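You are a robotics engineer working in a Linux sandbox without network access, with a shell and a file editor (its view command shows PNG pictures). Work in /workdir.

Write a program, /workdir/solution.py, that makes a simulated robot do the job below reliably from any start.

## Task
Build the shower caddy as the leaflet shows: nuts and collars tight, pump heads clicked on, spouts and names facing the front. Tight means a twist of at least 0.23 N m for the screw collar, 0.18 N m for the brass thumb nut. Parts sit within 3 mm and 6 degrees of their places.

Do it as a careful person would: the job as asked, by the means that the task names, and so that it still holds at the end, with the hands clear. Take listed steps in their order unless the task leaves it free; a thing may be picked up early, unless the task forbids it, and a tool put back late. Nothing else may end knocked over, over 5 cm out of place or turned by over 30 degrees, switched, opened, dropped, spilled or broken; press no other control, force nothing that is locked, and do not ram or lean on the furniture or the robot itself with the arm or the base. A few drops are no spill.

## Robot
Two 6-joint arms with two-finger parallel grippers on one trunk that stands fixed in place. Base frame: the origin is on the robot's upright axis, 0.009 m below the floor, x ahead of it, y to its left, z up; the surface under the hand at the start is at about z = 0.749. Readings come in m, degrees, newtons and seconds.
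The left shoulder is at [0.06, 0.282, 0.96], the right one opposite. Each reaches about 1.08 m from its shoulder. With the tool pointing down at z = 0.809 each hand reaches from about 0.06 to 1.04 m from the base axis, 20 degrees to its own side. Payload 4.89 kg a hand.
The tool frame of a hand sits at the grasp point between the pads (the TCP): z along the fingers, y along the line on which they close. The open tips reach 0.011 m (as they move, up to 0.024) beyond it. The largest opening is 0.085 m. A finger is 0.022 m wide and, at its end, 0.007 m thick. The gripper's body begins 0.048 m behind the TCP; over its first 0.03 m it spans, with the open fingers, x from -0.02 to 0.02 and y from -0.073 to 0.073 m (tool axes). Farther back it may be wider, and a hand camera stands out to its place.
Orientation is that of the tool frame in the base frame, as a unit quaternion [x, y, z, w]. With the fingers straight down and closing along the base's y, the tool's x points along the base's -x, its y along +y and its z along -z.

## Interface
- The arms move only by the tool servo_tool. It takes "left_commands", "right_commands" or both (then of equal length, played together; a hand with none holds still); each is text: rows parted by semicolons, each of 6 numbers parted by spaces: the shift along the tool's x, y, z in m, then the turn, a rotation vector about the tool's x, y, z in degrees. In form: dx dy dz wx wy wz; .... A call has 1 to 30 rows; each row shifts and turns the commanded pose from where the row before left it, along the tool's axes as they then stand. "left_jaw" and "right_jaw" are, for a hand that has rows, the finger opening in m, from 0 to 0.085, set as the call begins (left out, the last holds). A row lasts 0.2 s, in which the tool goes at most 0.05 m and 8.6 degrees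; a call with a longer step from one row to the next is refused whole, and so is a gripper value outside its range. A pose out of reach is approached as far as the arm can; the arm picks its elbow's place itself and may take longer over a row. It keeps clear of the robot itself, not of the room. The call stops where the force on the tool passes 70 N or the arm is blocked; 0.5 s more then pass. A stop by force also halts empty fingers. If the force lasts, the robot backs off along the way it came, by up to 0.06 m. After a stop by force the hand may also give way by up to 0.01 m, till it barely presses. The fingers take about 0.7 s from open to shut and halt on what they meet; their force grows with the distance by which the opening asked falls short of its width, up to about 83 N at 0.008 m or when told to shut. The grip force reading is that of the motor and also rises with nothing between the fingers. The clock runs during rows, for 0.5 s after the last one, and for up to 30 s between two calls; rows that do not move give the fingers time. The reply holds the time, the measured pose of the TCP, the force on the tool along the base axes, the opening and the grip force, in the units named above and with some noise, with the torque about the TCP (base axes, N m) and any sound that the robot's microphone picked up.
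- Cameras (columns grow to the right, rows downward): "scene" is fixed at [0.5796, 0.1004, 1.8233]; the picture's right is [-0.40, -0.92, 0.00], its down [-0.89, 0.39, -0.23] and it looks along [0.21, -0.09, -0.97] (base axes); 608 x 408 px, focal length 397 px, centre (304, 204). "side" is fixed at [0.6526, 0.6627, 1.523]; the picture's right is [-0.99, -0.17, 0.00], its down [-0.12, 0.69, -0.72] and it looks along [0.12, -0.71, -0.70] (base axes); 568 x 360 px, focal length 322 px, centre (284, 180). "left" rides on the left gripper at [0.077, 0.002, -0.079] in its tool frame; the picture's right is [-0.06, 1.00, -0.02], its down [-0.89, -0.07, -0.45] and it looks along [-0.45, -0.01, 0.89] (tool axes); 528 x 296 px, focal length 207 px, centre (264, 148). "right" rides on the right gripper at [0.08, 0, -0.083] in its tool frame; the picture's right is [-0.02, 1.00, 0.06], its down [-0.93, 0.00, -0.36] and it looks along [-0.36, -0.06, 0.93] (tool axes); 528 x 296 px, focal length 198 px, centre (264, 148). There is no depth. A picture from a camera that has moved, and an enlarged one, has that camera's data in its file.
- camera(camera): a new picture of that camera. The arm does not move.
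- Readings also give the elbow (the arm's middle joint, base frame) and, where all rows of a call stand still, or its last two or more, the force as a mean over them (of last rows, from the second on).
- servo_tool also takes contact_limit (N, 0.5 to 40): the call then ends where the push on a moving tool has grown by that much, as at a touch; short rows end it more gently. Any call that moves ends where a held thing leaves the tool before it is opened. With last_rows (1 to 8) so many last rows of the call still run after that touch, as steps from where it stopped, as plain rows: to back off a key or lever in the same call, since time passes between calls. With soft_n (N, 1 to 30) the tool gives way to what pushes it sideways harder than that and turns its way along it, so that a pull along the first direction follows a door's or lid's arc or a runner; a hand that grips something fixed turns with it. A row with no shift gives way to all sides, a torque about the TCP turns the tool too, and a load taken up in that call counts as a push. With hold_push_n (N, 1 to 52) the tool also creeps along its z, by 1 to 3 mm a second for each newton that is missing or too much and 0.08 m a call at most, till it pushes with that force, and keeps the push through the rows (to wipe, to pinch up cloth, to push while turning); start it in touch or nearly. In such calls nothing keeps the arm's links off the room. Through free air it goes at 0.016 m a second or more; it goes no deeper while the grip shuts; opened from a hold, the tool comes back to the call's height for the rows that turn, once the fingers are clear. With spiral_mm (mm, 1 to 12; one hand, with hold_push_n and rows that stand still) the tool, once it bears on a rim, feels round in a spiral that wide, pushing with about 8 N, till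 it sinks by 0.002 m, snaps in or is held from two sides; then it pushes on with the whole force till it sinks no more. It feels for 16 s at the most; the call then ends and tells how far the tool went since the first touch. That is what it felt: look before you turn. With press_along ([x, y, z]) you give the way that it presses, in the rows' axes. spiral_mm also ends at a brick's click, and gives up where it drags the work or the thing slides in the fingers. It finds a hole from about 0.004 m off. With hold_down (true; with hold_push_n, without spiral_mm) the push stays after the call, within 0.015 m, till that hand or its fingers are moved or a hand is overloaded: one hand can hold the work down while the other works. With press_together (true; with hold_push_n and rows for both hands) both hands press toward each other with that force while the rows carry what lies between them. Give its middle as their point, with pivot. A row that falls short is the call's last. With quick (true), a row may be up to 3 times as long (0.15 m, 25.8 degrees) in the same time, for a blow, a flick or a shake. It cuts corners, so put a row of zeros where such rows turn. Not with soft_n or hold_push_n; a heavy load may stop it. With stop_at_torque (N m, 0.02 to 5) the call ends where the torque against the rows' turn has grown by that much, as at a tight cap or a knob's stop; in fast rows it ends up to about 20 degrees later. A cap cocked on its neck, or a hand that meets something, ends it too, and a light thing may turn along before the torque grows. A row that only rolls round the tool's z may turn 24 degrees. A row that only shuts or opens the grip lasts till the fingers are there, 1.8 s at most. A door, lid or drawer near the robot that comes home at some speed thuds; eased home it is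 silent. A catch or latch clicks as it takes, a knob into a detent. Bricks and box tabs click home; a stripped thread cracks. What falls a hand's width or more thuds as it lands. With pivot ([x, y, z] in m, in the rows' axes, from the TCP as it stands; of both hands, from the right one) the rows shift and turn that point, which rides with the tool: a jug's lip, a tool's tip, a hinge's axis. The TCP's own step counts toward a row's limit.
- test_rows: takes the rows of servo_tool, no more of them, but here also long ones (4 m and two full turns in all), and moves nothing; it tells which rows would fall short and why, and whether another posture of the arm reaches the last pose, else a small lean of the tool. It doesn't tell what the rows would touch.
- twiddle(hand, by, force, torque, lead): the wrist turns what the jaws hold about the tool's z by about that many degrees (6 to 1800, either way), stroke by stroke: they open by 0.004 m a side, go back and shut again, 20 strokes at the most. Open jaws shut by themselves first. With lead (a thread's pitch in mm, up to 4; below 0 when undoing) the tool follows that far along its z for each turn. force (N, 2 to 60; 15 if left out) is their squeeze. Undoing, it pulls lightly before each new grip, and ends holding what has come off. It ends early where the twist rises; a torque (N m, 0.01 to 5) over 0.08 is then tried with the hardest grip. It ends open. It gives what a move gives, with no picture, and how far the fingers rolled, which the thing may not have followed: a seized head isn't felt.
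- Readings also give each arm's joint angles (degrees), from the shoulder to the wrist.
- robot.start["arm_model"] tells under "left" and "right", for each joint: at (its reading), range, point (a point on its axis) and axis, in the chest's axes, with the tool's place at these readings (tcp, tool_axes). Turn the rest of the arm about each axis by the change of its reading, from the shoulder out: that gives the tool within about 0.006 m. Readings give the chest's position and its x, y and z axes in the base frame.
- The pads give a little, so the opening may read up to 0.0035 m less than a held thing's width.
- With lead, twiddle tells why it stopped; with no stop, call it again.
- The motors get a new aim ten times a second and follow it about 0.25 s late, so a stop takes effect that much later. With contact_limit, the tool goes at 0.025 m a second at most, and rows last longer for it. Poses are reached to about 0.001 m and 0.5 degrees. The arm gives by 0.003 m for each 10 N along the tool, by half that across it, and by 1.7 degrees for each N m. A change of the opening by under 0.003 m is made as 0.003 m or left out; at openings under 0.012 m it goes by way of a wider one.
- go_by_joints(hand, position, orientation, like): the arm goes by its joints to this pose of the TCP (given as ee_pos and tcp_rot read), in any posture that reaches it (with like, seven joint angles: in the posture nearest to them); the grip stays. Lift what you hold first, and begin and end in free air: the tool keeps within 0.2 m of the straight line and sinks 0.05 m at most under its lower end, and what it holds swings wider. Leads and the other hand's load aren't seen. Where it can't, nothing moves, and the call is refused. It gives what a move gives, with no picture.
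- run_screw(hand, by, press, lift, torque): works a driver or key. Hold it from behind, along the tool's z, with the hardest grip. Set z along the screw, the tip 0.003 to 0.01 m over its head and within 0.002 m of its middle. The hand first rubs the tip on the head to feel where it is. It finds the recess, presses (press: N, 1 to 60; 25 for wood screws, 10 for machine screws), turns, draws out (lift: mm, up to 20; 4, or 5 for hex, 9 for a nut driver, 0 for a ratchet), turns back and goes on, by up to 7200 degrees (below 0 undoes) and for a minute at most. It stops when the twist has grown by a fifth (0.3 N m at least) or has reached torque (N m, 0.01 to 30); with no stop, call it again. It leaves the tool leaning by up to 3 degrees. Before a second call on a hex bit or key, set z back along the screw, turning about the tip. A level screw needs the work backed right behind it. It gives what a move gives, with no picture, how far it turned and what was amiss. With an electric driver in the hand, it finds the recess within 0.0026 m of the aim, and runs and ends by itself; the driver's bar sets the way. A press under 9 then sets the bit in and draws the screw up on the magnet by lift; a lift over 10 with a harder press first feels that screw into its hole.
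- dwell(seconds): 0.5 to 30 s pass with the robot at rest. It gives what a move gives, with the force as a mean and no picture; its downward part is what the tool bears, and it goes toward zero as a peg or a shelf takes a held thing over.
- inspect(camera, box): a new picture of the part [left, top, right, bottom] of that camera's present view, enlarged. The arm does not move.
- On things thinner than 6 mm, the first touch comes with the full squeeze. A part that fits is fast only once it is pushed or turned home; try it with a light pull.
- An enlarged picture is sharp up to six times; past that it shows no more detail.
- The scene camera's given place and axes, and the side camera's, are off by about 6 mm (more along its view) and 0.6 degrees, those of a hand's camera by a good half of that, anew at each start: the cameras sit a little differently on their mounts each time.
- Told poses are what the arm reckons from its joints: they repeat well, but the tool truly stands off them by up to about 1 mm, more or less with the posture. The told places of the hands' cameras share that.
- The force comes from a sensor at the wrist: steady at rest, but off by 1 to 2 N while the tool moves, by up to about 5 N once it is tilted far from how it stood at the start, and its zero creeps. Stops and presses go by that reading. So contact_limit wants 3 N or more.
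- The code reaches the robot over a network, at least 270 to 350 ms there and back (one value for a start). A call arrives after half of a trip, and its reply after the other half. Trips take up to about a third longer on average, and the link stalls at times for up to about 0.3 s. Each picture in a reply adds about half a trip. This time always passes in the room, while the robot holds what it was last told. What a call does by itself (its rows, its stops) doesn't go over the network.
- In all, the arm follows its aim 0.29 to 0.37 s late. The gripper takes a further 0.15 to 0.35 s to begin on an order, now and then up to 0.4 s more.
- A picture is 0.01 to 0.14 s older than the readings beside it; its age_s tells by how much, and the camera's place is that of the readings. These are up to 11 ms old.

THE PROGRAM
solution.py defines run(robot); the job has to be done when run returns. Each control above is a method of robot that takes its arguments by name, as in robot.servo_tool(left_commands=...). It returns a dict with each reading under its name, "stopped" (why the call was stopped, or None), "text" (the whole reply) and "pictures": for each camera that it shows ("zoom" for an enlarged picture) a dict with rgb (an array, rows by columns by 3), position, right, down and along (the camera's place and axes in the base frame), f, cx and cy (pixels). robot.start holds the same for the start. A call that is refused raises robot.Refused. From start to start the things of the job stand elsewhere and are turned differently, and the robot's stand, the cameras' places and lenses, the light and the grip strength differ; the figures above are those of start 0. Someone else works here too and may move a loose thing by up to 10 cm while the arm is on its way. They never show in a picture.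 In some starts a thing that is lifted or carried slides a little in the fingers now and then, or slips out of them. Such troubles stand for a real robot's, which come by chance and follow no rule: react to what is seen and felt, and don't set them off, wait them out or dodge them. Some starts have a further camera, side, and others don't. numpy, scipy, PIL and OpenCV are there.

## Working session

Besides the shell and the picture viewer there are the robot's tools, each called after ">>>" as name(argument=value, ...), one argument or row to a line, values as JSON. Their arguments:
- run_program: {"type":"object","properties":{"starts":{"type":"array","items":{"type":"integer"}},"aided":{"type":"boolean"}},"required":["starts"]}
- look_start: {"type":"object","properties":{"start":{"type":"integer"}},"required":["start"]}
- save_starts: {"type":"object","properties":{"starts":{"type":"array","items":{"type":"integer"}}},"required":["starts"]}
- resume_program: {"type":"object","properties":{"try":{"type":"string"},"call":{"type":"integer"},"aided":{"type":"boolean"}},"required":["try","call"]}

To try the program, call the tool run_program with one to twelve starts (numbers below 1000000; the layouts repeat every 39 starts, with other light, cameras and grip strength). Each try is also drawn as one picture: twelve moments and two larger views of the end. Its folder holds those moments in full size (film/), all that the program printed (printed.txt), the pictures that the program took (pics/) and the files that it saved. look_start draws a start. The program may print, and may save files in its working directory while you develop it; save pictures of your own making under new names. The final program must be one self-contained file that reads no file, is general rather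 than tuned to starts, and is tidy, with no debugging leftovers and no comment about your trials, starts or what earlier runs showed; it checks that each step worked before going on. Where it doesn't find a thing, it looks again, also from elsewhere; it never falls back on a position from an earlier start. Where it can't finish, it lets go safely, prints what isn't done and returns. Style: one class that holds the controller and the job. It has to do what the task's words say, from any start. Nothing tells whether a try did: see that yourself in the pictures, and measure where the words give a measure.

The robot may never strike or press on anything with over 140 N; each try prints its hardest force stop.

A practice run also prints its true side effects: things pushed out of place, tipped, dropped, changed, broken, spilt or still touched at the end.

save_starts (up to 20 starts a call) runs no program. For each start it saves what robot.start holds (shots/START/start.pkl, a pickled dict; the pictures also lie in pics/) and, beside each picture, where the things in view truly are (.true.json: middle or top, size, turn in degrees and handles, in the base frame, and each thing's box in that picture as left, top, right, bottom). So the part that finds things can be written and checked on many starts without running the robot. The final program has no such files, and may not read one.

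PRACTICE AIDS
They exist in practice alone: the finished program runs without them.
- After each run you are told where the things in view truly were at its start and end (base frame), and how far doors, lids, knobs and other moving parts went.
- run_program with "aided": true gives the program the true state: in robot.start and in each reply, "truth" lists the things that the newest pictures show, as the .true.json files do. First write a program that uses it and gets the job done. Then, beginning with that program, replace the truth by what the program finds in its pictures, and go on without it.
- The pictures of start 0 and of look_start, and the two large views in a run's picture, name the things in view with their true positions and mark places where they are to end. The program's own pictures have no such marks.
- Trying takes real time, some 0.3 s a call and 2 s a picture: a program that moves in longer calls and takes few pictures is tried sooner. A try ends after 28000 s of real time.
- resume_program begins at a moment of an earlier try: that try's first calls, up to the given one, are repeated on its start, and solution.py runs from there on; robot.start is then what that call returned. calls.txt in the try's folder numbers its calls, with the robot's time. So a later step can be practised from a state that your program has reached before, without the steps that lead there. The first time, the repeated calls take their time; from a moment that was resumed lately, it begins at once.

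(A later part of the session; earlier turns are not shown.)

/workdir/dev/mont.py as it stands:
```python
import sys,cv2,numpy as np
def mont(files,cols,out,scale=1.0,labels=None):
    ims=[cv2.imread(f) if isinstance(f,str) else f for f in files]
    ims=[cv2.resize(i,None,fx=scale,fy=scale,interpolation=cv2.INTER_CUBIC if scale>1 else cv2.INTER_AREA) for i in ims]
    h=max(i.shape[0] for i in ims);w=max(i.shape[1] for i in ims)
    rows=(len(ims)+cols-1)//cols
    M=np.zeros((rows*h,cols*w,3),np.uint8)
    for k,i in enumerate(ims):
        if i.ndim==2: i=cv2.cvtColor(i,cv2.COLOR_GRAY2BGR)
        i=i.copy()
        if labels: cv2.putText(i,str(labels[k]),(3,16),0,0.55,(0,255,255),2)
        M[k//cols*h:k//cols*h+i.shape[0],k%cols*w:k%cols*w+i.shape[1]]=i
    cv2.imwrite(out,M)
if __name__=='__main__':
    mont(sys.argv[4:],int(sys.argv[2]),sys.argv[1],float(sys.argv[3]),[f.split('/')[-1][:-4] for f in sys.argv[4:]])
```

View /workdir/view/a.png

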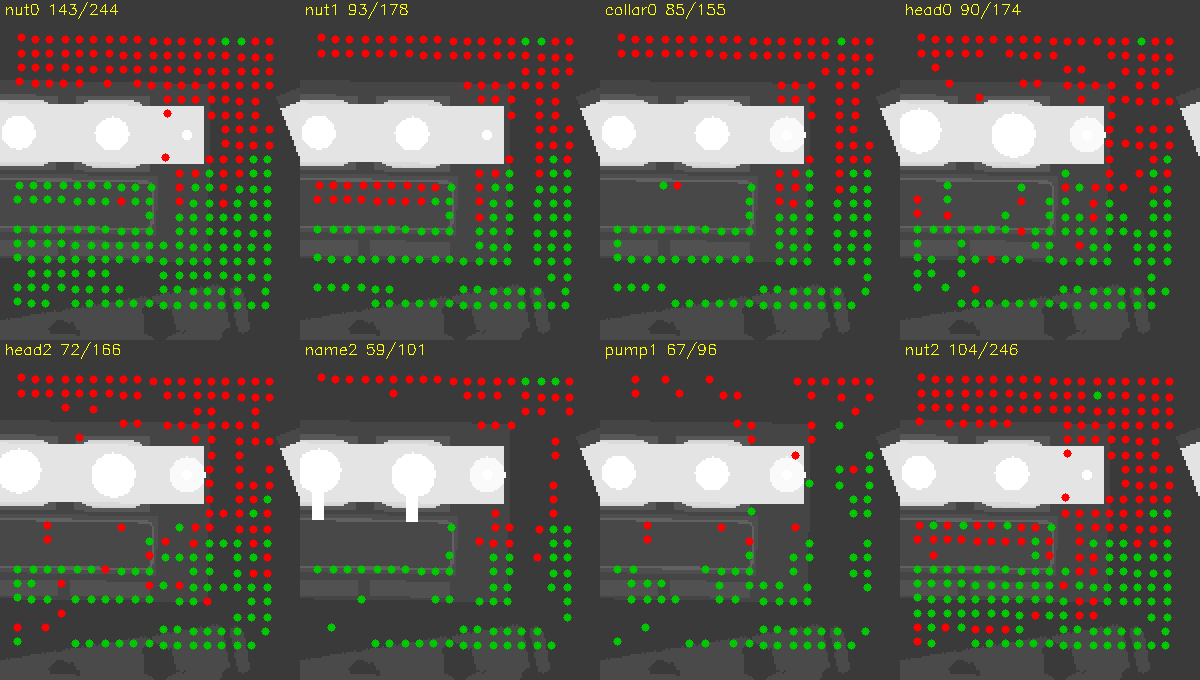

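```bash
cd /workdir; ls; wc -l src/*.py; ls dev; ls tries* 2>/dev/null | tail -30
```

```text
__pycache__
dev
pics
runs
shots
solution.py
src
start0
view
   208 src/a_geometry.py
   115 src/b_parts.py
   270 src/c_vision.py
   183 src/d_plan.py
   541 src/e_look.py
   493 src/f_move.py
   240 src/g_job.py
  2050 total
a.py
col.py
conf.py
d1.py
d2.py
d3.py
d4.py
e1.py
e2.py
e3.py
e3lib.py
e4.py
e5.py
e6.py
e7.py
e8.py
e9.py
ed.py
fl.py
ft.py
g1.py
g2.py
g3.py
g4.py
harness.py
ld.py
lg.sh
lib0.py
lie.py
looks
mk.sh
mont.py
ortho.py
ov.sh
p1.py
p10.py
p11.py
p12.py
p13.py
p14.py
p15.py
p16.py
p17.py
p18.py
p19.py
p2.py
p20.py
p21.py
p22.py
p23.py
p24.py
p25.py
p26.py
p27.py
p3.py
p4.py
p5.py
p6.py
p7.py
p8.py
p9.py
rs.sh
rv.py
s1.py
s2.py
s3.py
s4.py
s5.py
s6.py
s7.py
sim.py
src_019
src_020
src_021
src_023
src_025
src_028
src_030
sum.py
t1.py
t10.py
t11.py
t12.py
t13.py
t14.py
t15.py
t16.py
t17.py
t18.py
t19.py
t2.py
t20.py
t21.py
t22.py
t23.py
t3.py
t4.py
t5.py
t6.py
t7.py
t8.py
t9.py
top.py
truth.py
u1.py
u2.py
u3.py
u4.py
u5.py
vis.py
x1.py
```

```bash
cd /workdir/dev; cat t18.py; cat ld.py; cat ov.sh; cat lg.sh
```

```text
from ld import *
ims=[]
n1=events('034_101','SEEK False')[0][0]; n1=[n for n,e in events('034_101','grip') if n<n1][-1]
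for r,n in (('034_94',116),('034_94',123),('034_94',269),('034_94',276),('034_101',n1),('033_31',73)):
    c,v=moment(r,n); t=c.held.thing if c.held else c.known('bottle','green')[0]; P=c.in_hand() if c.held else t.pose; ims.append(over(v,[(t,P,[])],.9,r+':%d'%n))
cv2.imwrite('/workdir/view/a.png',np.vstack([np.hstack(ims[:3]),np.hstack(ims[3:])]))
import os; os.environ['OMP_NUM_THREADS']=os.environ['OPENBLAS_NUM_THREADS']='1'
import json,glob,sys,re,pickle,time
sys.path.insert(0,'/workdir/dev')
_src=''.join(open(f).read() for f in sorted(glob.glob('/workdir/src/*.py'))); open('/tmp/all.py','w').write(_src); exec(compile(_src,'/tmp/all.py','exec')); cv2.setNumThreads(0)
from truth import truth,start
from mont import mont
np.set_printoptions(precision=2,suppress=True,linewidth=170)
def pic(f):
    j=json.load(open(f[:-3]+'json')); j['rgb']=cv2.imread(f)[...,::-1].copy(); return j
def stitched(fs):
    p=[pic(f) for f in fs]; a=[q['rgb'] for q in p]
    return dict(p[0],rgb=np.vstack([np.hstack(a[:2]),np.hstack(a[2:])]))
def toolpose(r,h): return frame(1000*np.array(r[h+'_ee_pos']),Rotation.from_quat(r[h+'_tcp_rot']).as_rotvec(degrees=True))
def mount(i,h): s=start(i); return inverse(toolpose(s,h))@camera_pose(s['pictures'][h])
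def survey_pics(i):
    fs=sorted(glob.glob(f'/workdir/runs/012_start{i}/pics/*zoom.png'))
    return [(c,stitched(fs[4*k:4*k+4])) for k,c in enumerate(['left','right']*3+['scene'])]
def show(v,sets,k=1.,gam=.42):
    im=cv2.resize((255*v.light[...,::-1]**gam).clip(0,255).astype('u1'),None,fx=k,fy=k,interpolation=cv2.INTER_CUBIC)
    for P,c in zip(sets,itertools.cycle([(0,0,255),(0,255,0),(255,0,255),(0,255,255)])):
        for u in project(v,P):
            if abs(u).max()<3000: cv2.circle(im,tuple(np.round(((u+.5)*k-.5)*16).astype(int)),10,c,-1,cv2.LINE_AA,4)
    return im
def rundir(r): return '/workdir/runs/'+r.replace('_','_start',1)
def zooms(r):
    d=rundir(r); ns=[int(l.split()[0]) for l in open(d+'/calls.txt') if 'inspect' in l]
    return dict(zip(ns,sorted(glob.glob(d+'/pics/*zoom.png'),key=lambda f:int(f.split('/')[-1].split('_')[0]))))
def state(r,tag):
    c=CaddyBuilder(Record(start=start(int(r.split('_')[1])%39))); d=rundir(r); c.floor=pickle.load(open(d+'/ov/first.pkl','rb'))['floor']
    vars(c).update(pickle.load(open(d+'/ov/%s.pkl'%('%04d'%tag if isinstance(tag,int) else tag),'rb')))
    if not isinstance(c.lost,list): c.lost=[] if c.lost is None else [Record(name='',spot=c.lost)]
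    for t in c.things: vars(t).update({k:v for k,v in vars(c.new_thing(t.name,t.colour)).items() if k not in ('pose','seat','checked','fast','astray') or not hasattr(t,k)})
    if not isinstance(c.cast['scene'],Record):
        f=d+'/ov/cast.pkl'
        if not os.path.exists(f): c.cast={}; first_views(r,c); pickle.dump((c.cast,c.wood),open(f,'wb'))
        c.cast,c.wood=pickle.load(open(f,'rb'))
    return c
def moment(r,n):
    """builder state and view of close-up call n"""
    c=state(r,n); p=pic(zooms(r)[n]); h=min(HANDS,key=lambda h:length(c.tool(h)[:3,3]-camera_pose(p)[:3,3]))
    return c,c.develop(h,p)
def events(r,pat): return [(int(m[0]),m[1]) for m in re.findall(r'#(\d+) (%s.*)'%pat,open(rundir(r)+'/log.txt').read())]
def over(v,items,k=1.5,txt=''):
    im=show(v,[apply(P,seen_edges(v,t.shape,P,v.blockers+o,5)[:,:3]) for t,P,o in items],k); cv2.putText(im,txt,(4,20),0,.7,(0,255,255),2); return im
def first_views(r,c):
    fs=list(zooms(r).values())[:28]; ps=[(cam,stitched(fs[4*k:4*k+4])) for k,cam in enumerate(['left','right']*3+['scene'])]
    return [c.develop(*p) for p in ps[-1:]+ps[:-1]]
def review_views(r,n):
    """state before the review that began after call n, and its survey"""
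    c=state(r,'pre%04d'%n); z=zooms(r); fs=[z[k] for k in sorted(z) if k>n][:28]
    for h in HANDS: c.reading[h+'_finger_gap']=.085
    ps=[(cam,stitched(fs[4*k:4*k+4])) for k,cam in enumerate(['left','right']*3+['scene'])]
    return c,[c.develop(*p) for p in ps[-1:]+ps[:-1]]
def crop(v,point,half,items=(),out=330,txt=''):
    u=project(v,np.array(point,float)); h=half/pixel_size(v,np.array(point,float)); k=out/2/h
    M=np.array([[k,0,out/2-k*u[0]],[0,k,out/2-k*u[1]]]); im=cv2.warpAffine((255*v.light[...,::-1]**.45).clip(0,255).astype('u1'),M,(out,out),flags=cv2.INTER_CUBIC)
    for (t,P),col in zip(items,itertools.cycle([(0,0,255),(0,200,0),(255,0,255)])):
        for q in project(v,apply(P,seen_edges(v,t.shape,P,v.blockers,4/k*1.2)[:,:3]))@M[:,:2].T+M[:,2]: cv2.circle(im,tuple(np.round(q*16).astype(int)),8,col,-1,cv2.LINE_AA,4)
    cv2.putText(im,txt,(4,16),0,.5,(0,255,255),1); return im
#!/bin/bash
# ov.sh cols scale run:n,n,n run:n ...
c=$1; s=$2; shift 2; fs=()
for a in "$@"; do r=${a%%:*}; IFS=, read -ra ns <<< "${a##*:}"; for n in "${ns[@]}"; do fs+=(/workdir/runs/${r/_/_start}/ov/$(printf %04d $n).jpg); done; done
rm -f /workdir/view/a.png; python3 /workdir/dev/mont.py /workdir/view/a.png $c $s "${fs[@]}"
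#!/bin/bash
# lg.sh 016_4 from to : log lines of these calls
awk -v a=$2 -v b=$3 '{n=substr($2,2)+0} n>=a && n<=b' /workdir/runs/${1/_/_start}/log.txt | sed 's/^ *[0-9.]* //; s/stopped in row/ST/; s/(\(left\|right\) hand): the \(force on the tool changed\|torque grew\).*//; s/   \. / /; s/  */ /g; s/\[ /[/g' | cut -c1-${4:-170}
```

```bash
cd /workdir; cat src/f_move.py
```

```text
    # ------------------------------------------------------------ moving

    def play(self, steps, jaw=None, **options):
        """Sends each hand its steps, one for each row. Returns whether a stop that was asked for ended them."""
        count = max(map(len, steps.values()))
        for first in range(0, count, 30):
            call = dict(options)
            for hand, each in steps.items():
                part = np.array([*each, *[STILL] * (count - len(each))][first:first + 30])
                rows = np.c_[part[:, :3, 3] / 1000, turn_between(STILL, part)]
                call[f"{hand}_commands"] = "; ".join(" ".join(f"{value:.6f}" for value in row) for row in rows)
                if jaw is not None:
                    call[f"{hand}_jaw"] = float(np.clip(jaw, 0, 85)) / 1000
            self.note(self.robot.servo_tool(**call))
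            stopped = self.reading["stopped"]
            if self.held and "left the tool" in (stopped or ""):
                self.dropped()
            if stopped and not set(options) - {"quick"}:
                raise RuntimeError(stopped)
            if stopped:
                return True
        return False

    def lead(self, hand, poses, rest=0, **options):
        """Leads a hand through the poses and lets it rest for some rows."""
        return self.play({hand: steps_along([self.tool(hand), *poses]) + [STILL] * rest}, **options)

    def steer(self, hand, goal, **options):
        self.lead(hand, eased(self.tool(hand), goal), **options)

    def feel(self, hand, goal, force=5, step=2.0):
        """Moves slowly to a pose. Returns whether a touch ended the move."""
        return self.lead(hand, straight(self.tool(hand), goal, step), contact_limit=force)

    def jaws(self, hand, opening):
        self.play({hand: [STILL]}, opening)

    def clearance(self, hand, opening, margin):
        """A function that tells how far the hand, with what it holds, could sink from each of some poses."""
        held = self.held if self.held and self.held.hand == hand else None
        chart = widened(relief(self.floor, self.others(held and held.thing)), margin)
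        points = np.vstack([skin(finger_shape(opening), 8), HAND_SKIN]
                           + ([apply(held.offset, underside(held.thing.shape))] if held else []))
        return lambda tools: np.minimum(headroom(chart, apply(tools, points)),
                                        headroom(chart, posture(hand, tools).underside))

    def outlook(self, hand, tool, opening, thing, pose):
        """The length of the edges of a thing in a pose that a hand's camera would see from a tool pose."""
        size = np.array(self.lens[hand]["rgb"].shape[1::-1])
        view = Record(pose=tool @ self.mount[hand], f=self.lens[hand]["f"], centre=size / 2, size=size)
        others = self.screens(thing, pose) + [(finger_shape(opening), tool)]
        others += [(self.held.thing.shape, tool @ self.held.offset)] if self.held else []
        spacing = thing.radius / 25 / pixel_size(view, apply(pose, Z * thing.corners[:, 2].max() / 2))
        return len(seen_edges(view, thing.shape, pose, others, spacing)) * thing.radius / 25

    def vantages(self, hand, home, opening, thing, pose):
        """Poses from which to look at a thing: the home pose last, after one beside it, or two if it shows little."""
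        clearance, shares, choices = self.clearance(hand, opening, 8), np.linspace(0.15, 1, 12), []
        to_other_end = 60 * home[:3, 0] * (1, 1, 0) * (thing.name == "tray")
        for shift in (60, -60, 40, -40, 100, -100):
            way = moved(home, np.outer(shares, shift * home[:3, 1] + to_other_end))
            rise = max(np.max((4 - clearance(way)) / shares), 0)
            tool = moved(way[-1], rise * Z)
            arm = posture(hand, tool)
            if rise < 50 and arm.span < FULL_SPAN + 6 and abs(arm.spin) < FULL_SPIN + 2:
                choices.append(Record(tool=tool, side=shift > 0, seen=self.outlook(hand, tool, opening, thing, pose),
                                      cost=rise + 0.7 * abs(abs(shift) - 60) + 0.01 * arm.span))
        at_home = self.outlook(hand, home, opening, thing, pose)
        most = max(1, at_home, *(choice.seen for choice in choices))
        choices.sort(key=lambda choice: choice.cost + 150 * max(0.6 - choice.seen / most, 0))
        second = [choice for choice in choices if choice.side != choices[0].side and choice.seen > 3 * at_home]
        return [choice.tool for choice in second[:1] + choices[:1]] + [home]

    def detours(self, start, goal):
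        """Points to go by way of: none, or for a part, which is best carried low, some in front of the caddy."""
        if not self.held or self.held.thing is self.base:
            return [()]
        start, front = start[:3, 3], -self.base.pose[:3, 1]
        gate = goal[:3, 3] + 80 * front
        abreast = start + max((gate - start) @ front, 0) * front
        return [(), (gate,), *((abreast + share * (gate - abreast), gate) for share in (0, 0.3, 0.6))]

    def path(self, hand, goal, opening):
        """Poses that take a hand, and what it holds, past all that is in the way and down to the goal."""
        start, clearance = self.tool(hand), self.clearance(hand, opening, 12)

        def room(tools):
            if self.held and self.held.hand == hand:
                return clearance(tools) - (30 if self.held.thing is self.base else 16)
            return np.minimum(clearance(tools) - 25, tools[:, 2, 3] - self.table - 170)

        way = min((route(hand, start, goal, room, via) for via in self.detours(start, goal)),
                  key=lambda way: way[:, 2, 3].max() + 0.3 * length(np.diff(way[:, :2, 3], axis=0)).sum())
        poses = eased(start, way[0])
        for a, b in zip(way, way[1:]):
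            poses += straight(a, b, 48, 8.4)
        return poses + eased(way[-1], goal)

    def travel(self, hand, goal, jaw=None):
        """Takes a hand to a pose through free air, after the other hand has made way."""
        for other in HANDS:
            if other != hand and length((self.tool(other) - station(other, *self.PARK))[:3, 3]) > 30:
                self.lead(other, self.path(other, station(other, *self.PARK), self.gap(other)))
        self.lead(hand, self.path(hand, goal, max(jaw or 0, self.gap(hand))), jaw=jaw)

    def lead_both(self, ways, jaw=None, **options):
        return self.play({hand: steps_along([self.tool(hand), *ways[hand]]) for hand in HANDS}, jaw, **options)

    def station_both(self, *place):
        self.lead_both({hand: self.path(hand, station(hand, *place), 85) for hand in HANDS}, 85)

    def let_go(self, hand, rise):
        """Opens the fingers a little and lifts the hand."""
        self.held = None
        self.jaws(hand, self.gap(hand) + self.RELEASE + 1)
        self.steer(hand, moved(self.tool(hand), rise * Z))

    # ------------------------------------------------------------ planning

    def charts(self, *but, planned=()):
        chart = relief(self.floor, [*self.others(*but), *planned])
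        return {margin: widened(chart, margin) for margin in (2, 5, 10, 20)}

    def options(self, thing, pose, charts, slack):
        """For a thing in this pose: the cheapest grasp and its cost, by hand and family."""
        if thing.name not in self.grasps:
            self.grasps[thing.name] = grasps(thing, self.scale)
        best = {}
        for width in {grasp.width for grasp in self.grasps[thing.name]}:
            group = [grasp for grasp in self.grasps[thing.name] if grasp.width == width]
            tools = self.off_table(pose @ np.array([grasp.pose for grasp in group]), width)
            for hand in HANDS:
                costs = strain(hand, tools, width + slack, charts, max(thing.kind.entry + 20, 40))
                for i in np.flatnonzero(np.isfinite(costs) & (abs(tools[:, 2, 1]) < 0.4)):
                    if costs[i] < best.get((hand, group[i].family), [np.inf])[0]:
                        best[hand, group[i].family] = (costs[i], group[i])
        return best

    def picks(self, thing, *ignored):
        """The ways to take a thing; where there is no other, with the fingers opened less than usual."""
        charts = self.charts(thing, *ignored)
        for thing.slack in (self.APPROACH, self.RELEASE - 2):
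            found = self.options(thing, thing.pose, charts, thing.slack)
            if found:
                break
        return found

    def off_table(self, tools, width):
        """Tool poses raised as far as it takes for the pads to clear the table."""
        corners = np.array([(x, side * (width / 2 + 14), tip(width)) for x in (11, -11) for side in (1, -1)])
        lowest = apply(tools, corners)[..., 2].min(-1)
        return moved(tools, np.multiply.outer(np.clip(self.table + 0.8 - lowest, 0, 6), Z))

    def clearings(self, thing, poses, near, planned=()):
        """Each of these poses over the origin, shifted to the nearest point where the table has room for the thing."""
        spots = np.mgrid[600:900:12, -600:601:12, :1].reshape(3, -1).T
        heights = relief(self.floor, [*self.others(thing), *planned]) - self.table
        low, tall, edge = (CELL * ndimage.distance_transform_edt(bare)
                           for bare in (heights < 1, heights < 60, heights > -1))
        lack = np.maximum(38 - np.min([low, tall - 45, 2.5 * edge], axis=0), 0)
        costs = [length(spots[:, :2] - near) + 30 * lack[cells(spots[:, None] + outline)].max(1)
                 for outline in apply(poses, skin(thing.shape, 16))]
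        return list(moved(poses, spots[np.argmin(costs, axis=1)]))

    def stopover(self, thing, picks, places, planned=()):
        """A pose in which a thing can be put down to be taken anew, and the plan that gets it there."""
        poses = [thing.pose @ about(Z, 180)] if self.racked(thing, thing.pose) else []
        for rest in self.resting(thing, True):
            steady = apply(rest, thing.corners)[:, 2].min() < self.table + 1 and not 0.2 < abs(rest[2, 2]) < 0.99
            turns = np.arange(0, 360 / (thing.kind.sides if abs(rest[2, 2]) > 0.99 else 1), 30)
            for y in (0, thing.pose[1, 3]) if steady else ():
                poses += self.clearings(thing, about(Z, turns) @ rest, (700, y), planned)
        charts = self.charts(thing, planned=planned)
        stops = [(pose, self.options(thing, pose, charts, self.APPROACH)) for pose in poses]
        for _ in range(3):
            legs = [(pose, pair(picks, there), pair(there, places)) for pose, there in stops]
            ways = [(first.cost + second.cost - 40 * self.racked(thing, pose) - 50 * pose[2, 2], pose, first)
                    for pose, first, second in legs if first and second]
            if ways:
                return min(ways, key=lambda way: way[0])[1:]
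            places = {key: way for _, there in stops if pair(there, places) for key, way in there.items()}
        raise RuntimeError(f"no hand can bring the {thing.name} to its seat")

    # ------------------------------------------------------------ taking and placing

    def hover(self, hand, home, opening, thing, reach):
        """Brings the open hand to a pose over a thing and measures the thing on arriving."""
        poses = self.vantages(hand, reachable(hand, home), opening, thing, thing.pose)
        self.travel(hand, poses[0], opening)
        self.fit(self.look_from(hand, poses, self.visible(thing), reach + 3), thing, reach)

    def reach_for(self, thing, plan):
        home = moved(thing.pose @ plan.pick.pose, np.clip(thing.radius, 40, 135) * Z)
        self.hover(plan.hand, home, plan.pick.width + thing.slack, thing, 14)

    def take(self, thing, plan):
        """Grips the thing that the hand hovers over."""
        hand, width, doubt = plan.hand, plan.pick.width, 2 * thing.astray
        goal = self.off_table(moved(thing.pose, -doubt * Z) @ plan.pick.pose, width)
        above = moved(goal, (self.tool(hand)[2, 3] - goal[2, 3]) * Z)
        self.lead(hand, straight(self.tool(hand), reachable(hand, above))
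                  + eased(reachable(hand, above), moved(goal, 20 * Z)))
        if self.feel(hand, goal, 6, 4) and self.tool(hand)[2, 3] > goal[2, 3] + doubt + 2.5:
            self.missed(thing, "the fingers met something beside it")
        if thing.name in self.LONG:
            self.fit([self.close_up(hand, self.visible(thing), 5)], thing, 3)
        asked = width - np.clip(thing.kind.force / self.strength + 0.5, 4, 12)
        self.jaws(hand, asked)
        if not -4.5 < self.gap(hand) - width < 2.5 or self.gap(hand) < 1.5:
            self.missed(thing, "it is not between the fingers")
        self.strength = self.reading[f"{hand}_gripper_force"] / np.clip(self.gap(hand) - asked, 3, 8)
        offset = inverse(self.tool(hand)) @ thing.pose
        nominal = inverse(plan.pick.pose)
        offset = moved(inverse(plan.place.pose), apply(offset - nominal, plan.pick.point) * (1, 0, 1))
        self.held = Record(thing=thing, hand=hand, offset=offset, point=plan.place.point, width=width,
                           origin=self.tool(hand) @ offset)

    def missed(self, thing, reason):
        if thing.astray:
            self.lose(thing, thing.pose)
        raise RuntimeError(f"the {thing.name} was not gripped: {reason}")

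    def carry(self, pose):
        self.travel(self.held.hand, pose @ inverse(self.held.offset))
        self.held.thing.pose = self.in_hand()

    def in_hand(self):
        return self.tool(self.held.hand) @ self.held.offset

    def dropped(self):
        thing = self.held.thing
        self.lose(thing, self.in_hand())
        self.held = None
        raise RuntimeError(f"the {thing.name} has slipped out of the fingers")

    def check_grip(self, view):
        """Measures how the held thing sits in the fingers."""
        held, thing, tool = self.held, self.held.thing, self.tool(self.held.hand)
        give = min(self.gap(held.hand) / held.width, 1) if thing.name == "bottle" else 1
        squash = tool @ np.diag([1, give, 1, 1]) @ inverse(tool)
        pose, closing = squash @ self.in_hand(), tool[:3, 1]
        axes = np.array([np.cross(closing, pose[:3, 2]), closing, pose[:3, 2]]).T
        pivot, screens = apply(pose, held.point), self.screens(thing, pose)
        clear, found = refine([view], thing, pose, (0.7, 0.4, 0.3, 0.2, 0.7, 1), axes, pivot, screens)
        edge_on = thing.name == "name" and abs(unit(pivot - view.pose[:3, 3]) @ pose[:3, 1]) < 0.35
        if clear < 0.7 and not edge_on:
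            swung = moved(pose, turn=np.outer(np.arange(-12, 13, 2), closing), pivot=pivot)
            _, guess = sweep(view, thing, swung, 8, axes[:, 0], view.blockers + screens)
            better, slid = refine([view], thing, guess, (1, 1, 1, 0.3, 2, 3), axes, pivot, screens)
            if better > max(clear + 0.1, 0.5) and length(apply(slid, held.point) - pivot) < 12:
                clear, found = better, slid
        if clear > 0.3:
            held.offset = inverse(squash @ tool) @ found
        elif self.gap(held.hand) < held.width - 3.5:
            self.dropped()

    def put_down(self, pose):
        """Stands the held thing on the table, or back in its rack."""
        hand, thing = self.held.hand, self.held.thing
        entry = thing.kind.entry * self.scale if pose[2, 3] > self.table + 3 and pose[2, 2] > 0.9 else 0
        self.carry(moved(pose, (entry + 10) * Z))
        view = self.close_up(hand, apply(self.in_hand(), thing.corners), 15)
        self.check_grip(view)
        if self.racked(thing, pose):
            _, pose = refine([view], self.new_thing("groove"), pose, (0.01, 1.5, 0.01, 0.01, 0.01, 1), pose[:3, :3],
                             others=[(thing.shape, self.in_hand()), *self.screens(thing, pose)[:-1]])
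            if not self.seek(pose):
                return self.put_down(*self.clearings(thing, frame([self.table * Z], heading(pose) * Z), pose[:2, 3]))
        else:
            self.steer(hand, moved(pose, (entry + 4) * Z) @ inverse(self.held.offset))
            self.feel(hand, moved(pose, -Z) @ inverse(self.held.offset), 3)
        thing.pose, thing.astray = pose, pose[2, 2] < 0.99
        self.let_go(hand, 40)

    def line_up(self, step):
        """Carries the held thing over its seat and measures both there."""
        hand, thing, host = self.held.hand, self.held.thing, self.host(step)
        entry = thing.kind.entry * self.scale
        above = moved(self.seat(step), (entry + 10) * Z)
        poses = self.vantages(hand, above @ inverse(self.held.offset), self.gap(hand), host, host.pose)
        self.travel(hand, poses[0])
        mouth = apply(moved(above, -32 * Z), thing.corners * (1, 1, 0))
        views = self.look_from(hand, poses, np.vstack([mouth, apply(above, thing.corners)]), 14)
        self.check_grip(views[0])
        for view in views:
            view.blockers.append((thing.shape, view.tool @ self.held.offset))
        views = [view for view in views
                 if len(seen_edges(view, host.shape, host.pose, view.blockers + self.screens(host, host.pose))) > 60]
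        if views:
            self.fit(views, host, 6)

    def lower(self, hand, goal, kind):
        """Lowers the held thing until it is borne, not just rubbed. Returns whether it is in its seat then."""
        target, push = moved(goal, -Z), kind.push
        for _ in range(5):
            before = self.tool(hand)[2, 3]
            self.feel(hand, target, push, 2 if kind.entry < 50 else 4)
            above = self.tool(hand)[2, 3] - goal[2, 3]
            if above < kind.seated:
                return True
            if push > kind.push and before - self.tool(hand)[2, 3] < 1.5:
                break
            target, push = moved(self.tool(hand), -(above + 1) * Z), kind.push + 4
        return False

    def seek(self, seat):
        """Lowers the held thing into a seat. Where it catches, it is lifted and tried at the likeliest spot left.

        A spot is two shifts and the shift of the thing's ends by a turn, each in units of its play.
        """
        hand, thing, kind = self.held.hand, self.held.thing, self.held.thing.kind
        goal, turns, axes = seat @ inverse(self.held.offset), 2.4 * (kind.doubt[2] > 0), seat[:3, :3]
        units = kind.play * np.array([1, 1, np.degrees(1 / thing.corners[:, 0].max())])
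        spots = np.moveaxis(np.mgrid[-4.8:5:0.4, -4.8:5:0.4, -turns:turns + 0.1:0.4], 0, -1)
        chance = np.exp(-0.5 * length(spots / (kind.doubt + 1e-9)) ** 2)
        self.steer(hand, moved(goal, (kind.entry * self.scale + 3) * Z))
        aim, thing.pose = goal, seat
        for _ in range(10):
            if self.lower(hand, aim, kind):
                return True
            dx, dy, dz = (self.in_hand() - seat)[:3, 3] @ axes
            tried = (dx, dy, turn_between(goal, self.tool(hand))[2] * (turns > 0)) / units
            chance *= 1 - 0.9 * np.exp(-length(spots - tried) ** 4)
            dx, dy, turn = units * spots.reshape(-1, 3)[ndimage.gaussian_filter(chance, 1.3).argmax()]
            aim = moved(goal, axes @ (dx, dy, 0), turn * Z, seat[:3, 3])
            self.lead(hand, [moved(self.tool(hand), 2 * Z), moved(aim, (dz + 2) * Z)])
        return False

    def insert(self, step):
        """Sets the held thing into its seat, lets go and looks whether it is there."""
        hand, thing = self.held.hand, self.held.thing
        for _ in range(3):
            self.line_up(step)
            if self.seek(self.seat(step)):
                break
        else:
            raise RuntimeError(f"the {thing.name} does not go in")
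        thing.pose, thing.seat, thing.astray = self.seat(step), step, False
        if thing.name == "head" and self.press(hand):
            self.fasten(thing)
        self.let_go(hand, 40)
        self.confirm(hand, thing)

    def host(self, step):
        """The thing that guides a step's part into its seat."""
        place = apply(self.base.pose, self.scale * step.place)
        return min((thing for thing in self.known(step.host) if thing.seat or thing is self.base),
                   key=lambda thing: length(thing.pose[:2, 3] - place[:2]))

    def seat(self, step):
        """The pose in which a step's part is let go."""
        pose, host = self.base.pose @ frame(self.scale * step.place), self.host(step)
        if host is not self.base:
            pose[:3, 3] = apply(host.pose, self.scale * (step.place - host.seat.place))
        return pose

    def confirm(self, hand, thing):
        """Checks by sight that a thing sits where it is meant to; if not, it counts as loose again."""
        meant, step = thing.pose, thing.seat
        try:
            view = self.locate(hand, thing, 5)
            if thing.name == "name":
                thing.pose = self.lettered(view, thing)
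            off = apply(thing.pose, thing.middle) - apply(meant, thing.middle)
            turn = turn_between(meant, thing.pose) * (1, 1, thing.kind.sides < ROUND)
            if length(off * (1, 1, 0.6)) > 3 or length(turn) > 4.5:
                raise RuntimeError(f"the {thing.name} sits askew")
        except RuntimeError:
            thing.seat, thing.astray = (step, False) if thing.fast else (None, True)
            raise

    # ------------------------------------------------------------ screwing and pressing

    def fast_pose(self, thing):
        """Where a seated thing is once it is screwed or pressed home."""
        return moved(self.seat(thing.seat), -thing.seat.sink * self.scale * Z)

    def fasten(self, thing):
        thing.pose, thing.fast = self.fast_pose(thing), True

    def stroke_plan(self, thing):
        """The hand, and the tool poses 10 degrees apart, of the handiest clockwise stroke round a thing."""
        charts, turns, choices = self.charts(thing), about(Z, -10 * np.arange(72)), []
        for grasp in self.grasps[thing.name]:
            for hand in HANDS if grasp.closing == 0 and grasp.hold is thing.kind.grips[0] else ():
                tools = turns @ grasp.pose
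                placed = self.fast_pose(thing) @ tools
                costs = strain(hand, placed, grasp.width + self.RELEASE, charts, 30)
                runs, count = ndimage.label(np.isfinite(costs))
                choices += [(np.mean(costs[runs == run]) + grasp.cost + 900 / np.sum(runs == run), hand, grasp,
                             tools[runs == run][:31]) for run in range(1, count + 1) if np.sum(runs == run) > 3]
        if not choices:
            raise RuntimeError(f"no hand can turn the {thing.name}")
        return min(choices, key=lambda choice: choice[0])[1:]

    def swing(self, hand, axis, angle, pace, sink=0.0):
        """Poses that take a hand clockwise round an upright axis."""
        shares = np.linspace(0, 1, int(abs(angle) / pace) + 2)[:, None]
        return list(moved(self.tool(hand), -sink * shares * Z, -angle * shares * Z, axis)[1:])

    def tighten(self, hand, axis, jaw, torque, angle):
        """Grips anew and turns bit by bit, by the angle at most. Returns whether the twist has passed the torque."""
        self.play({hand: [STILL] * 3}, self.gap(hand) + self.RELEASE)
        slack, twists = self.twist(hand), [0.0]
        self.jaws(hand, jaw)
        for count in range(int(angle / 3)):
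            self.lead(hand, self.swing(hand, axis, 3, 2))
            twists.append(self.twist(hand) - slack)
            if min(twists[-2:]) > torque + 0.07 or (twists[-1] > torque + 0.22 and twists[-2] > 0.1):
                return True
            if count > 3 and max(twists) < 0.05:
                break
        return False

    def screw(self, thing):
        """Runs a nut or collar down its thread stroke by stroke and tightens it."""
        step = thing.seat
        hand, grasp, arc = self.stroke_plan(thing)
        opening, span, pitch = grasp.width + self.RELEASE, 10 * (len(arc) - 1), step.pitch / 360
        facing = heading(self.base.pose) * Z
        self.hover(hand, frame(thing.pose[:3, 3] + 30 * Z, facing) @ arc[0], opening, thing, 5)
        axis = thing.pose[:3, 3]
        first, depth = frame(axis, facing) @ arc[0], axis[2] - self.fast_pose(thing)[2, 3]

        def swung():
            return (heading(first @ inverse(self.tool(hand))) + 20) % 360 - 20

        sunk, squeeze, firmness, tight = 0.0, np.clip(25 / self.strength, 3.5, 8), 26, False
        self.steer(hand, moved(first, 12 * Z))
        self.feel(hand, first, 8, 4)
        for _ in range(int(1.7 * step.sink / pitch / span) + 3):
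            stroke = moved(np.array(self.swing(hand, axis, span, 8.4 if grasp.tilt else 23, pitch * span)), -Z)
            snug = self.lead(hand, [self.tool(hand)] * 2 + list(stroke), jaw=grasp.width - squeeze,
                             stop_at_torque=0.12 + 0.006 * abs(grasp.tilt))
            squeeze = np.clip(squeeze * firmness / max(self.reading[f"{hand}_gripper_force"], 10), 3, 9)
            if snug and span - swung() > 30:
                before = swung()
                tight = self.tighten(hand, axis, grasp.width - squeeze, step.torque, min(span - before, 45))
                firmness *= 1.3 if swung() - before > 25 else 1
            if tight or firmness > 60:
                break
            sunk = min(sunk + pitch * swung(), depth)
            back = [self.tool(hand)] * 2 + self.swing(hand, axis, -swung(), 14 if grasp.tilt else 25)
            self.lead(hand, back + [moved(first, -sunk * Z)], jaw=opening, quick=True)
        self.let_go(hand, 30)
        thing.pose = moved(thing.pose, -(depth if tight else sunk) * Z)
        self.locate(hand, thing, 5)
        self.follow_caddy(hand, axis)
        if not tight or thing.pose[2, 3] > self.fast_pose(thing)[2, 3] + 2.8:
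            raise RuntimeError(f"the {thing.name} does not get tight")
        self.fasten(thing)

    def follow_caddy(self, hand, pivot):
        """Looks from higher up whether the caddy has turned along."""
        landmark = self.landmark()
        above = frame(apply(landmark.pose, landmark.middle) * (1, 1, 0) + (0, 0, self.table + 260))
        self.travel(hand, reachable(hand, above @ about(Y, -10) @ DOWN))
        self.find_caddy([self.close_up(hand, self.visible(landmark), 40)], pivot)

    def press(self, hand):
        """Presses straight down until something snaps, then eases off. Returns whether it snapped."""
        start, rest, snapped = self.tool(hand), self.force(hand)[2], False
        for _ in range(14):
            load, drift = self.force(hand)[2] - rest, (self.tool(hand) - start)[:3, 3]
            if snapped or load > 57 or drift[2] < -20:
                break
            shift = -drift * (1, 1, 0) - np.clip(0.3 * (60 - load), 3.5, 9) * Z
            self.lead(hand, straight(self.tool(hand), moved(self.tool(hand), shift), 4))
            snapped = "snap" in self.reading["text"]
        for _ in range(6):
            load = self.force(hand)[2] - rest
            if load > 4:
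                self.lead(hand, straight(self.tool(hand), moved(self.tool(hand), 0.42 * load * Z), 8))
        return snapped

    def click_on(self, thing):
        """Presses a head that stands on its stem down with the shut fingertips."""
        top = thing.corners[:, 2].max() * Z
        ways = self.options(POINT, thing.pose @ frame(top - 20 * Z), self.charts(thing, *self.known("pump")), 0)
        plan = pair(ways, ways)
        if not plan:
            raise RuntimeError("no hand can press the head")
        on_top = frame(top) @ plan.pick.pose
        self.hover(plan.hand, moved(thing.pose @ on_top, 30 * Z), 0, thing, 5)
        self.steer(plan.hand, moved(thing.pose @ on_top, 6 * Z))
        self.feel(plan.hand, moved(thing.pose @ on_top, -6 * Z), 4)
        snapped = self.press(plan.hand)
        self.steer(plan.hand, moved(self.tool(plan.hand), 30 * Z))
        if not snapped:
            raise RuntimeError("the head does not click on")
        self.fasten(thing)
        self.confirm(plan.hand, thing)
```

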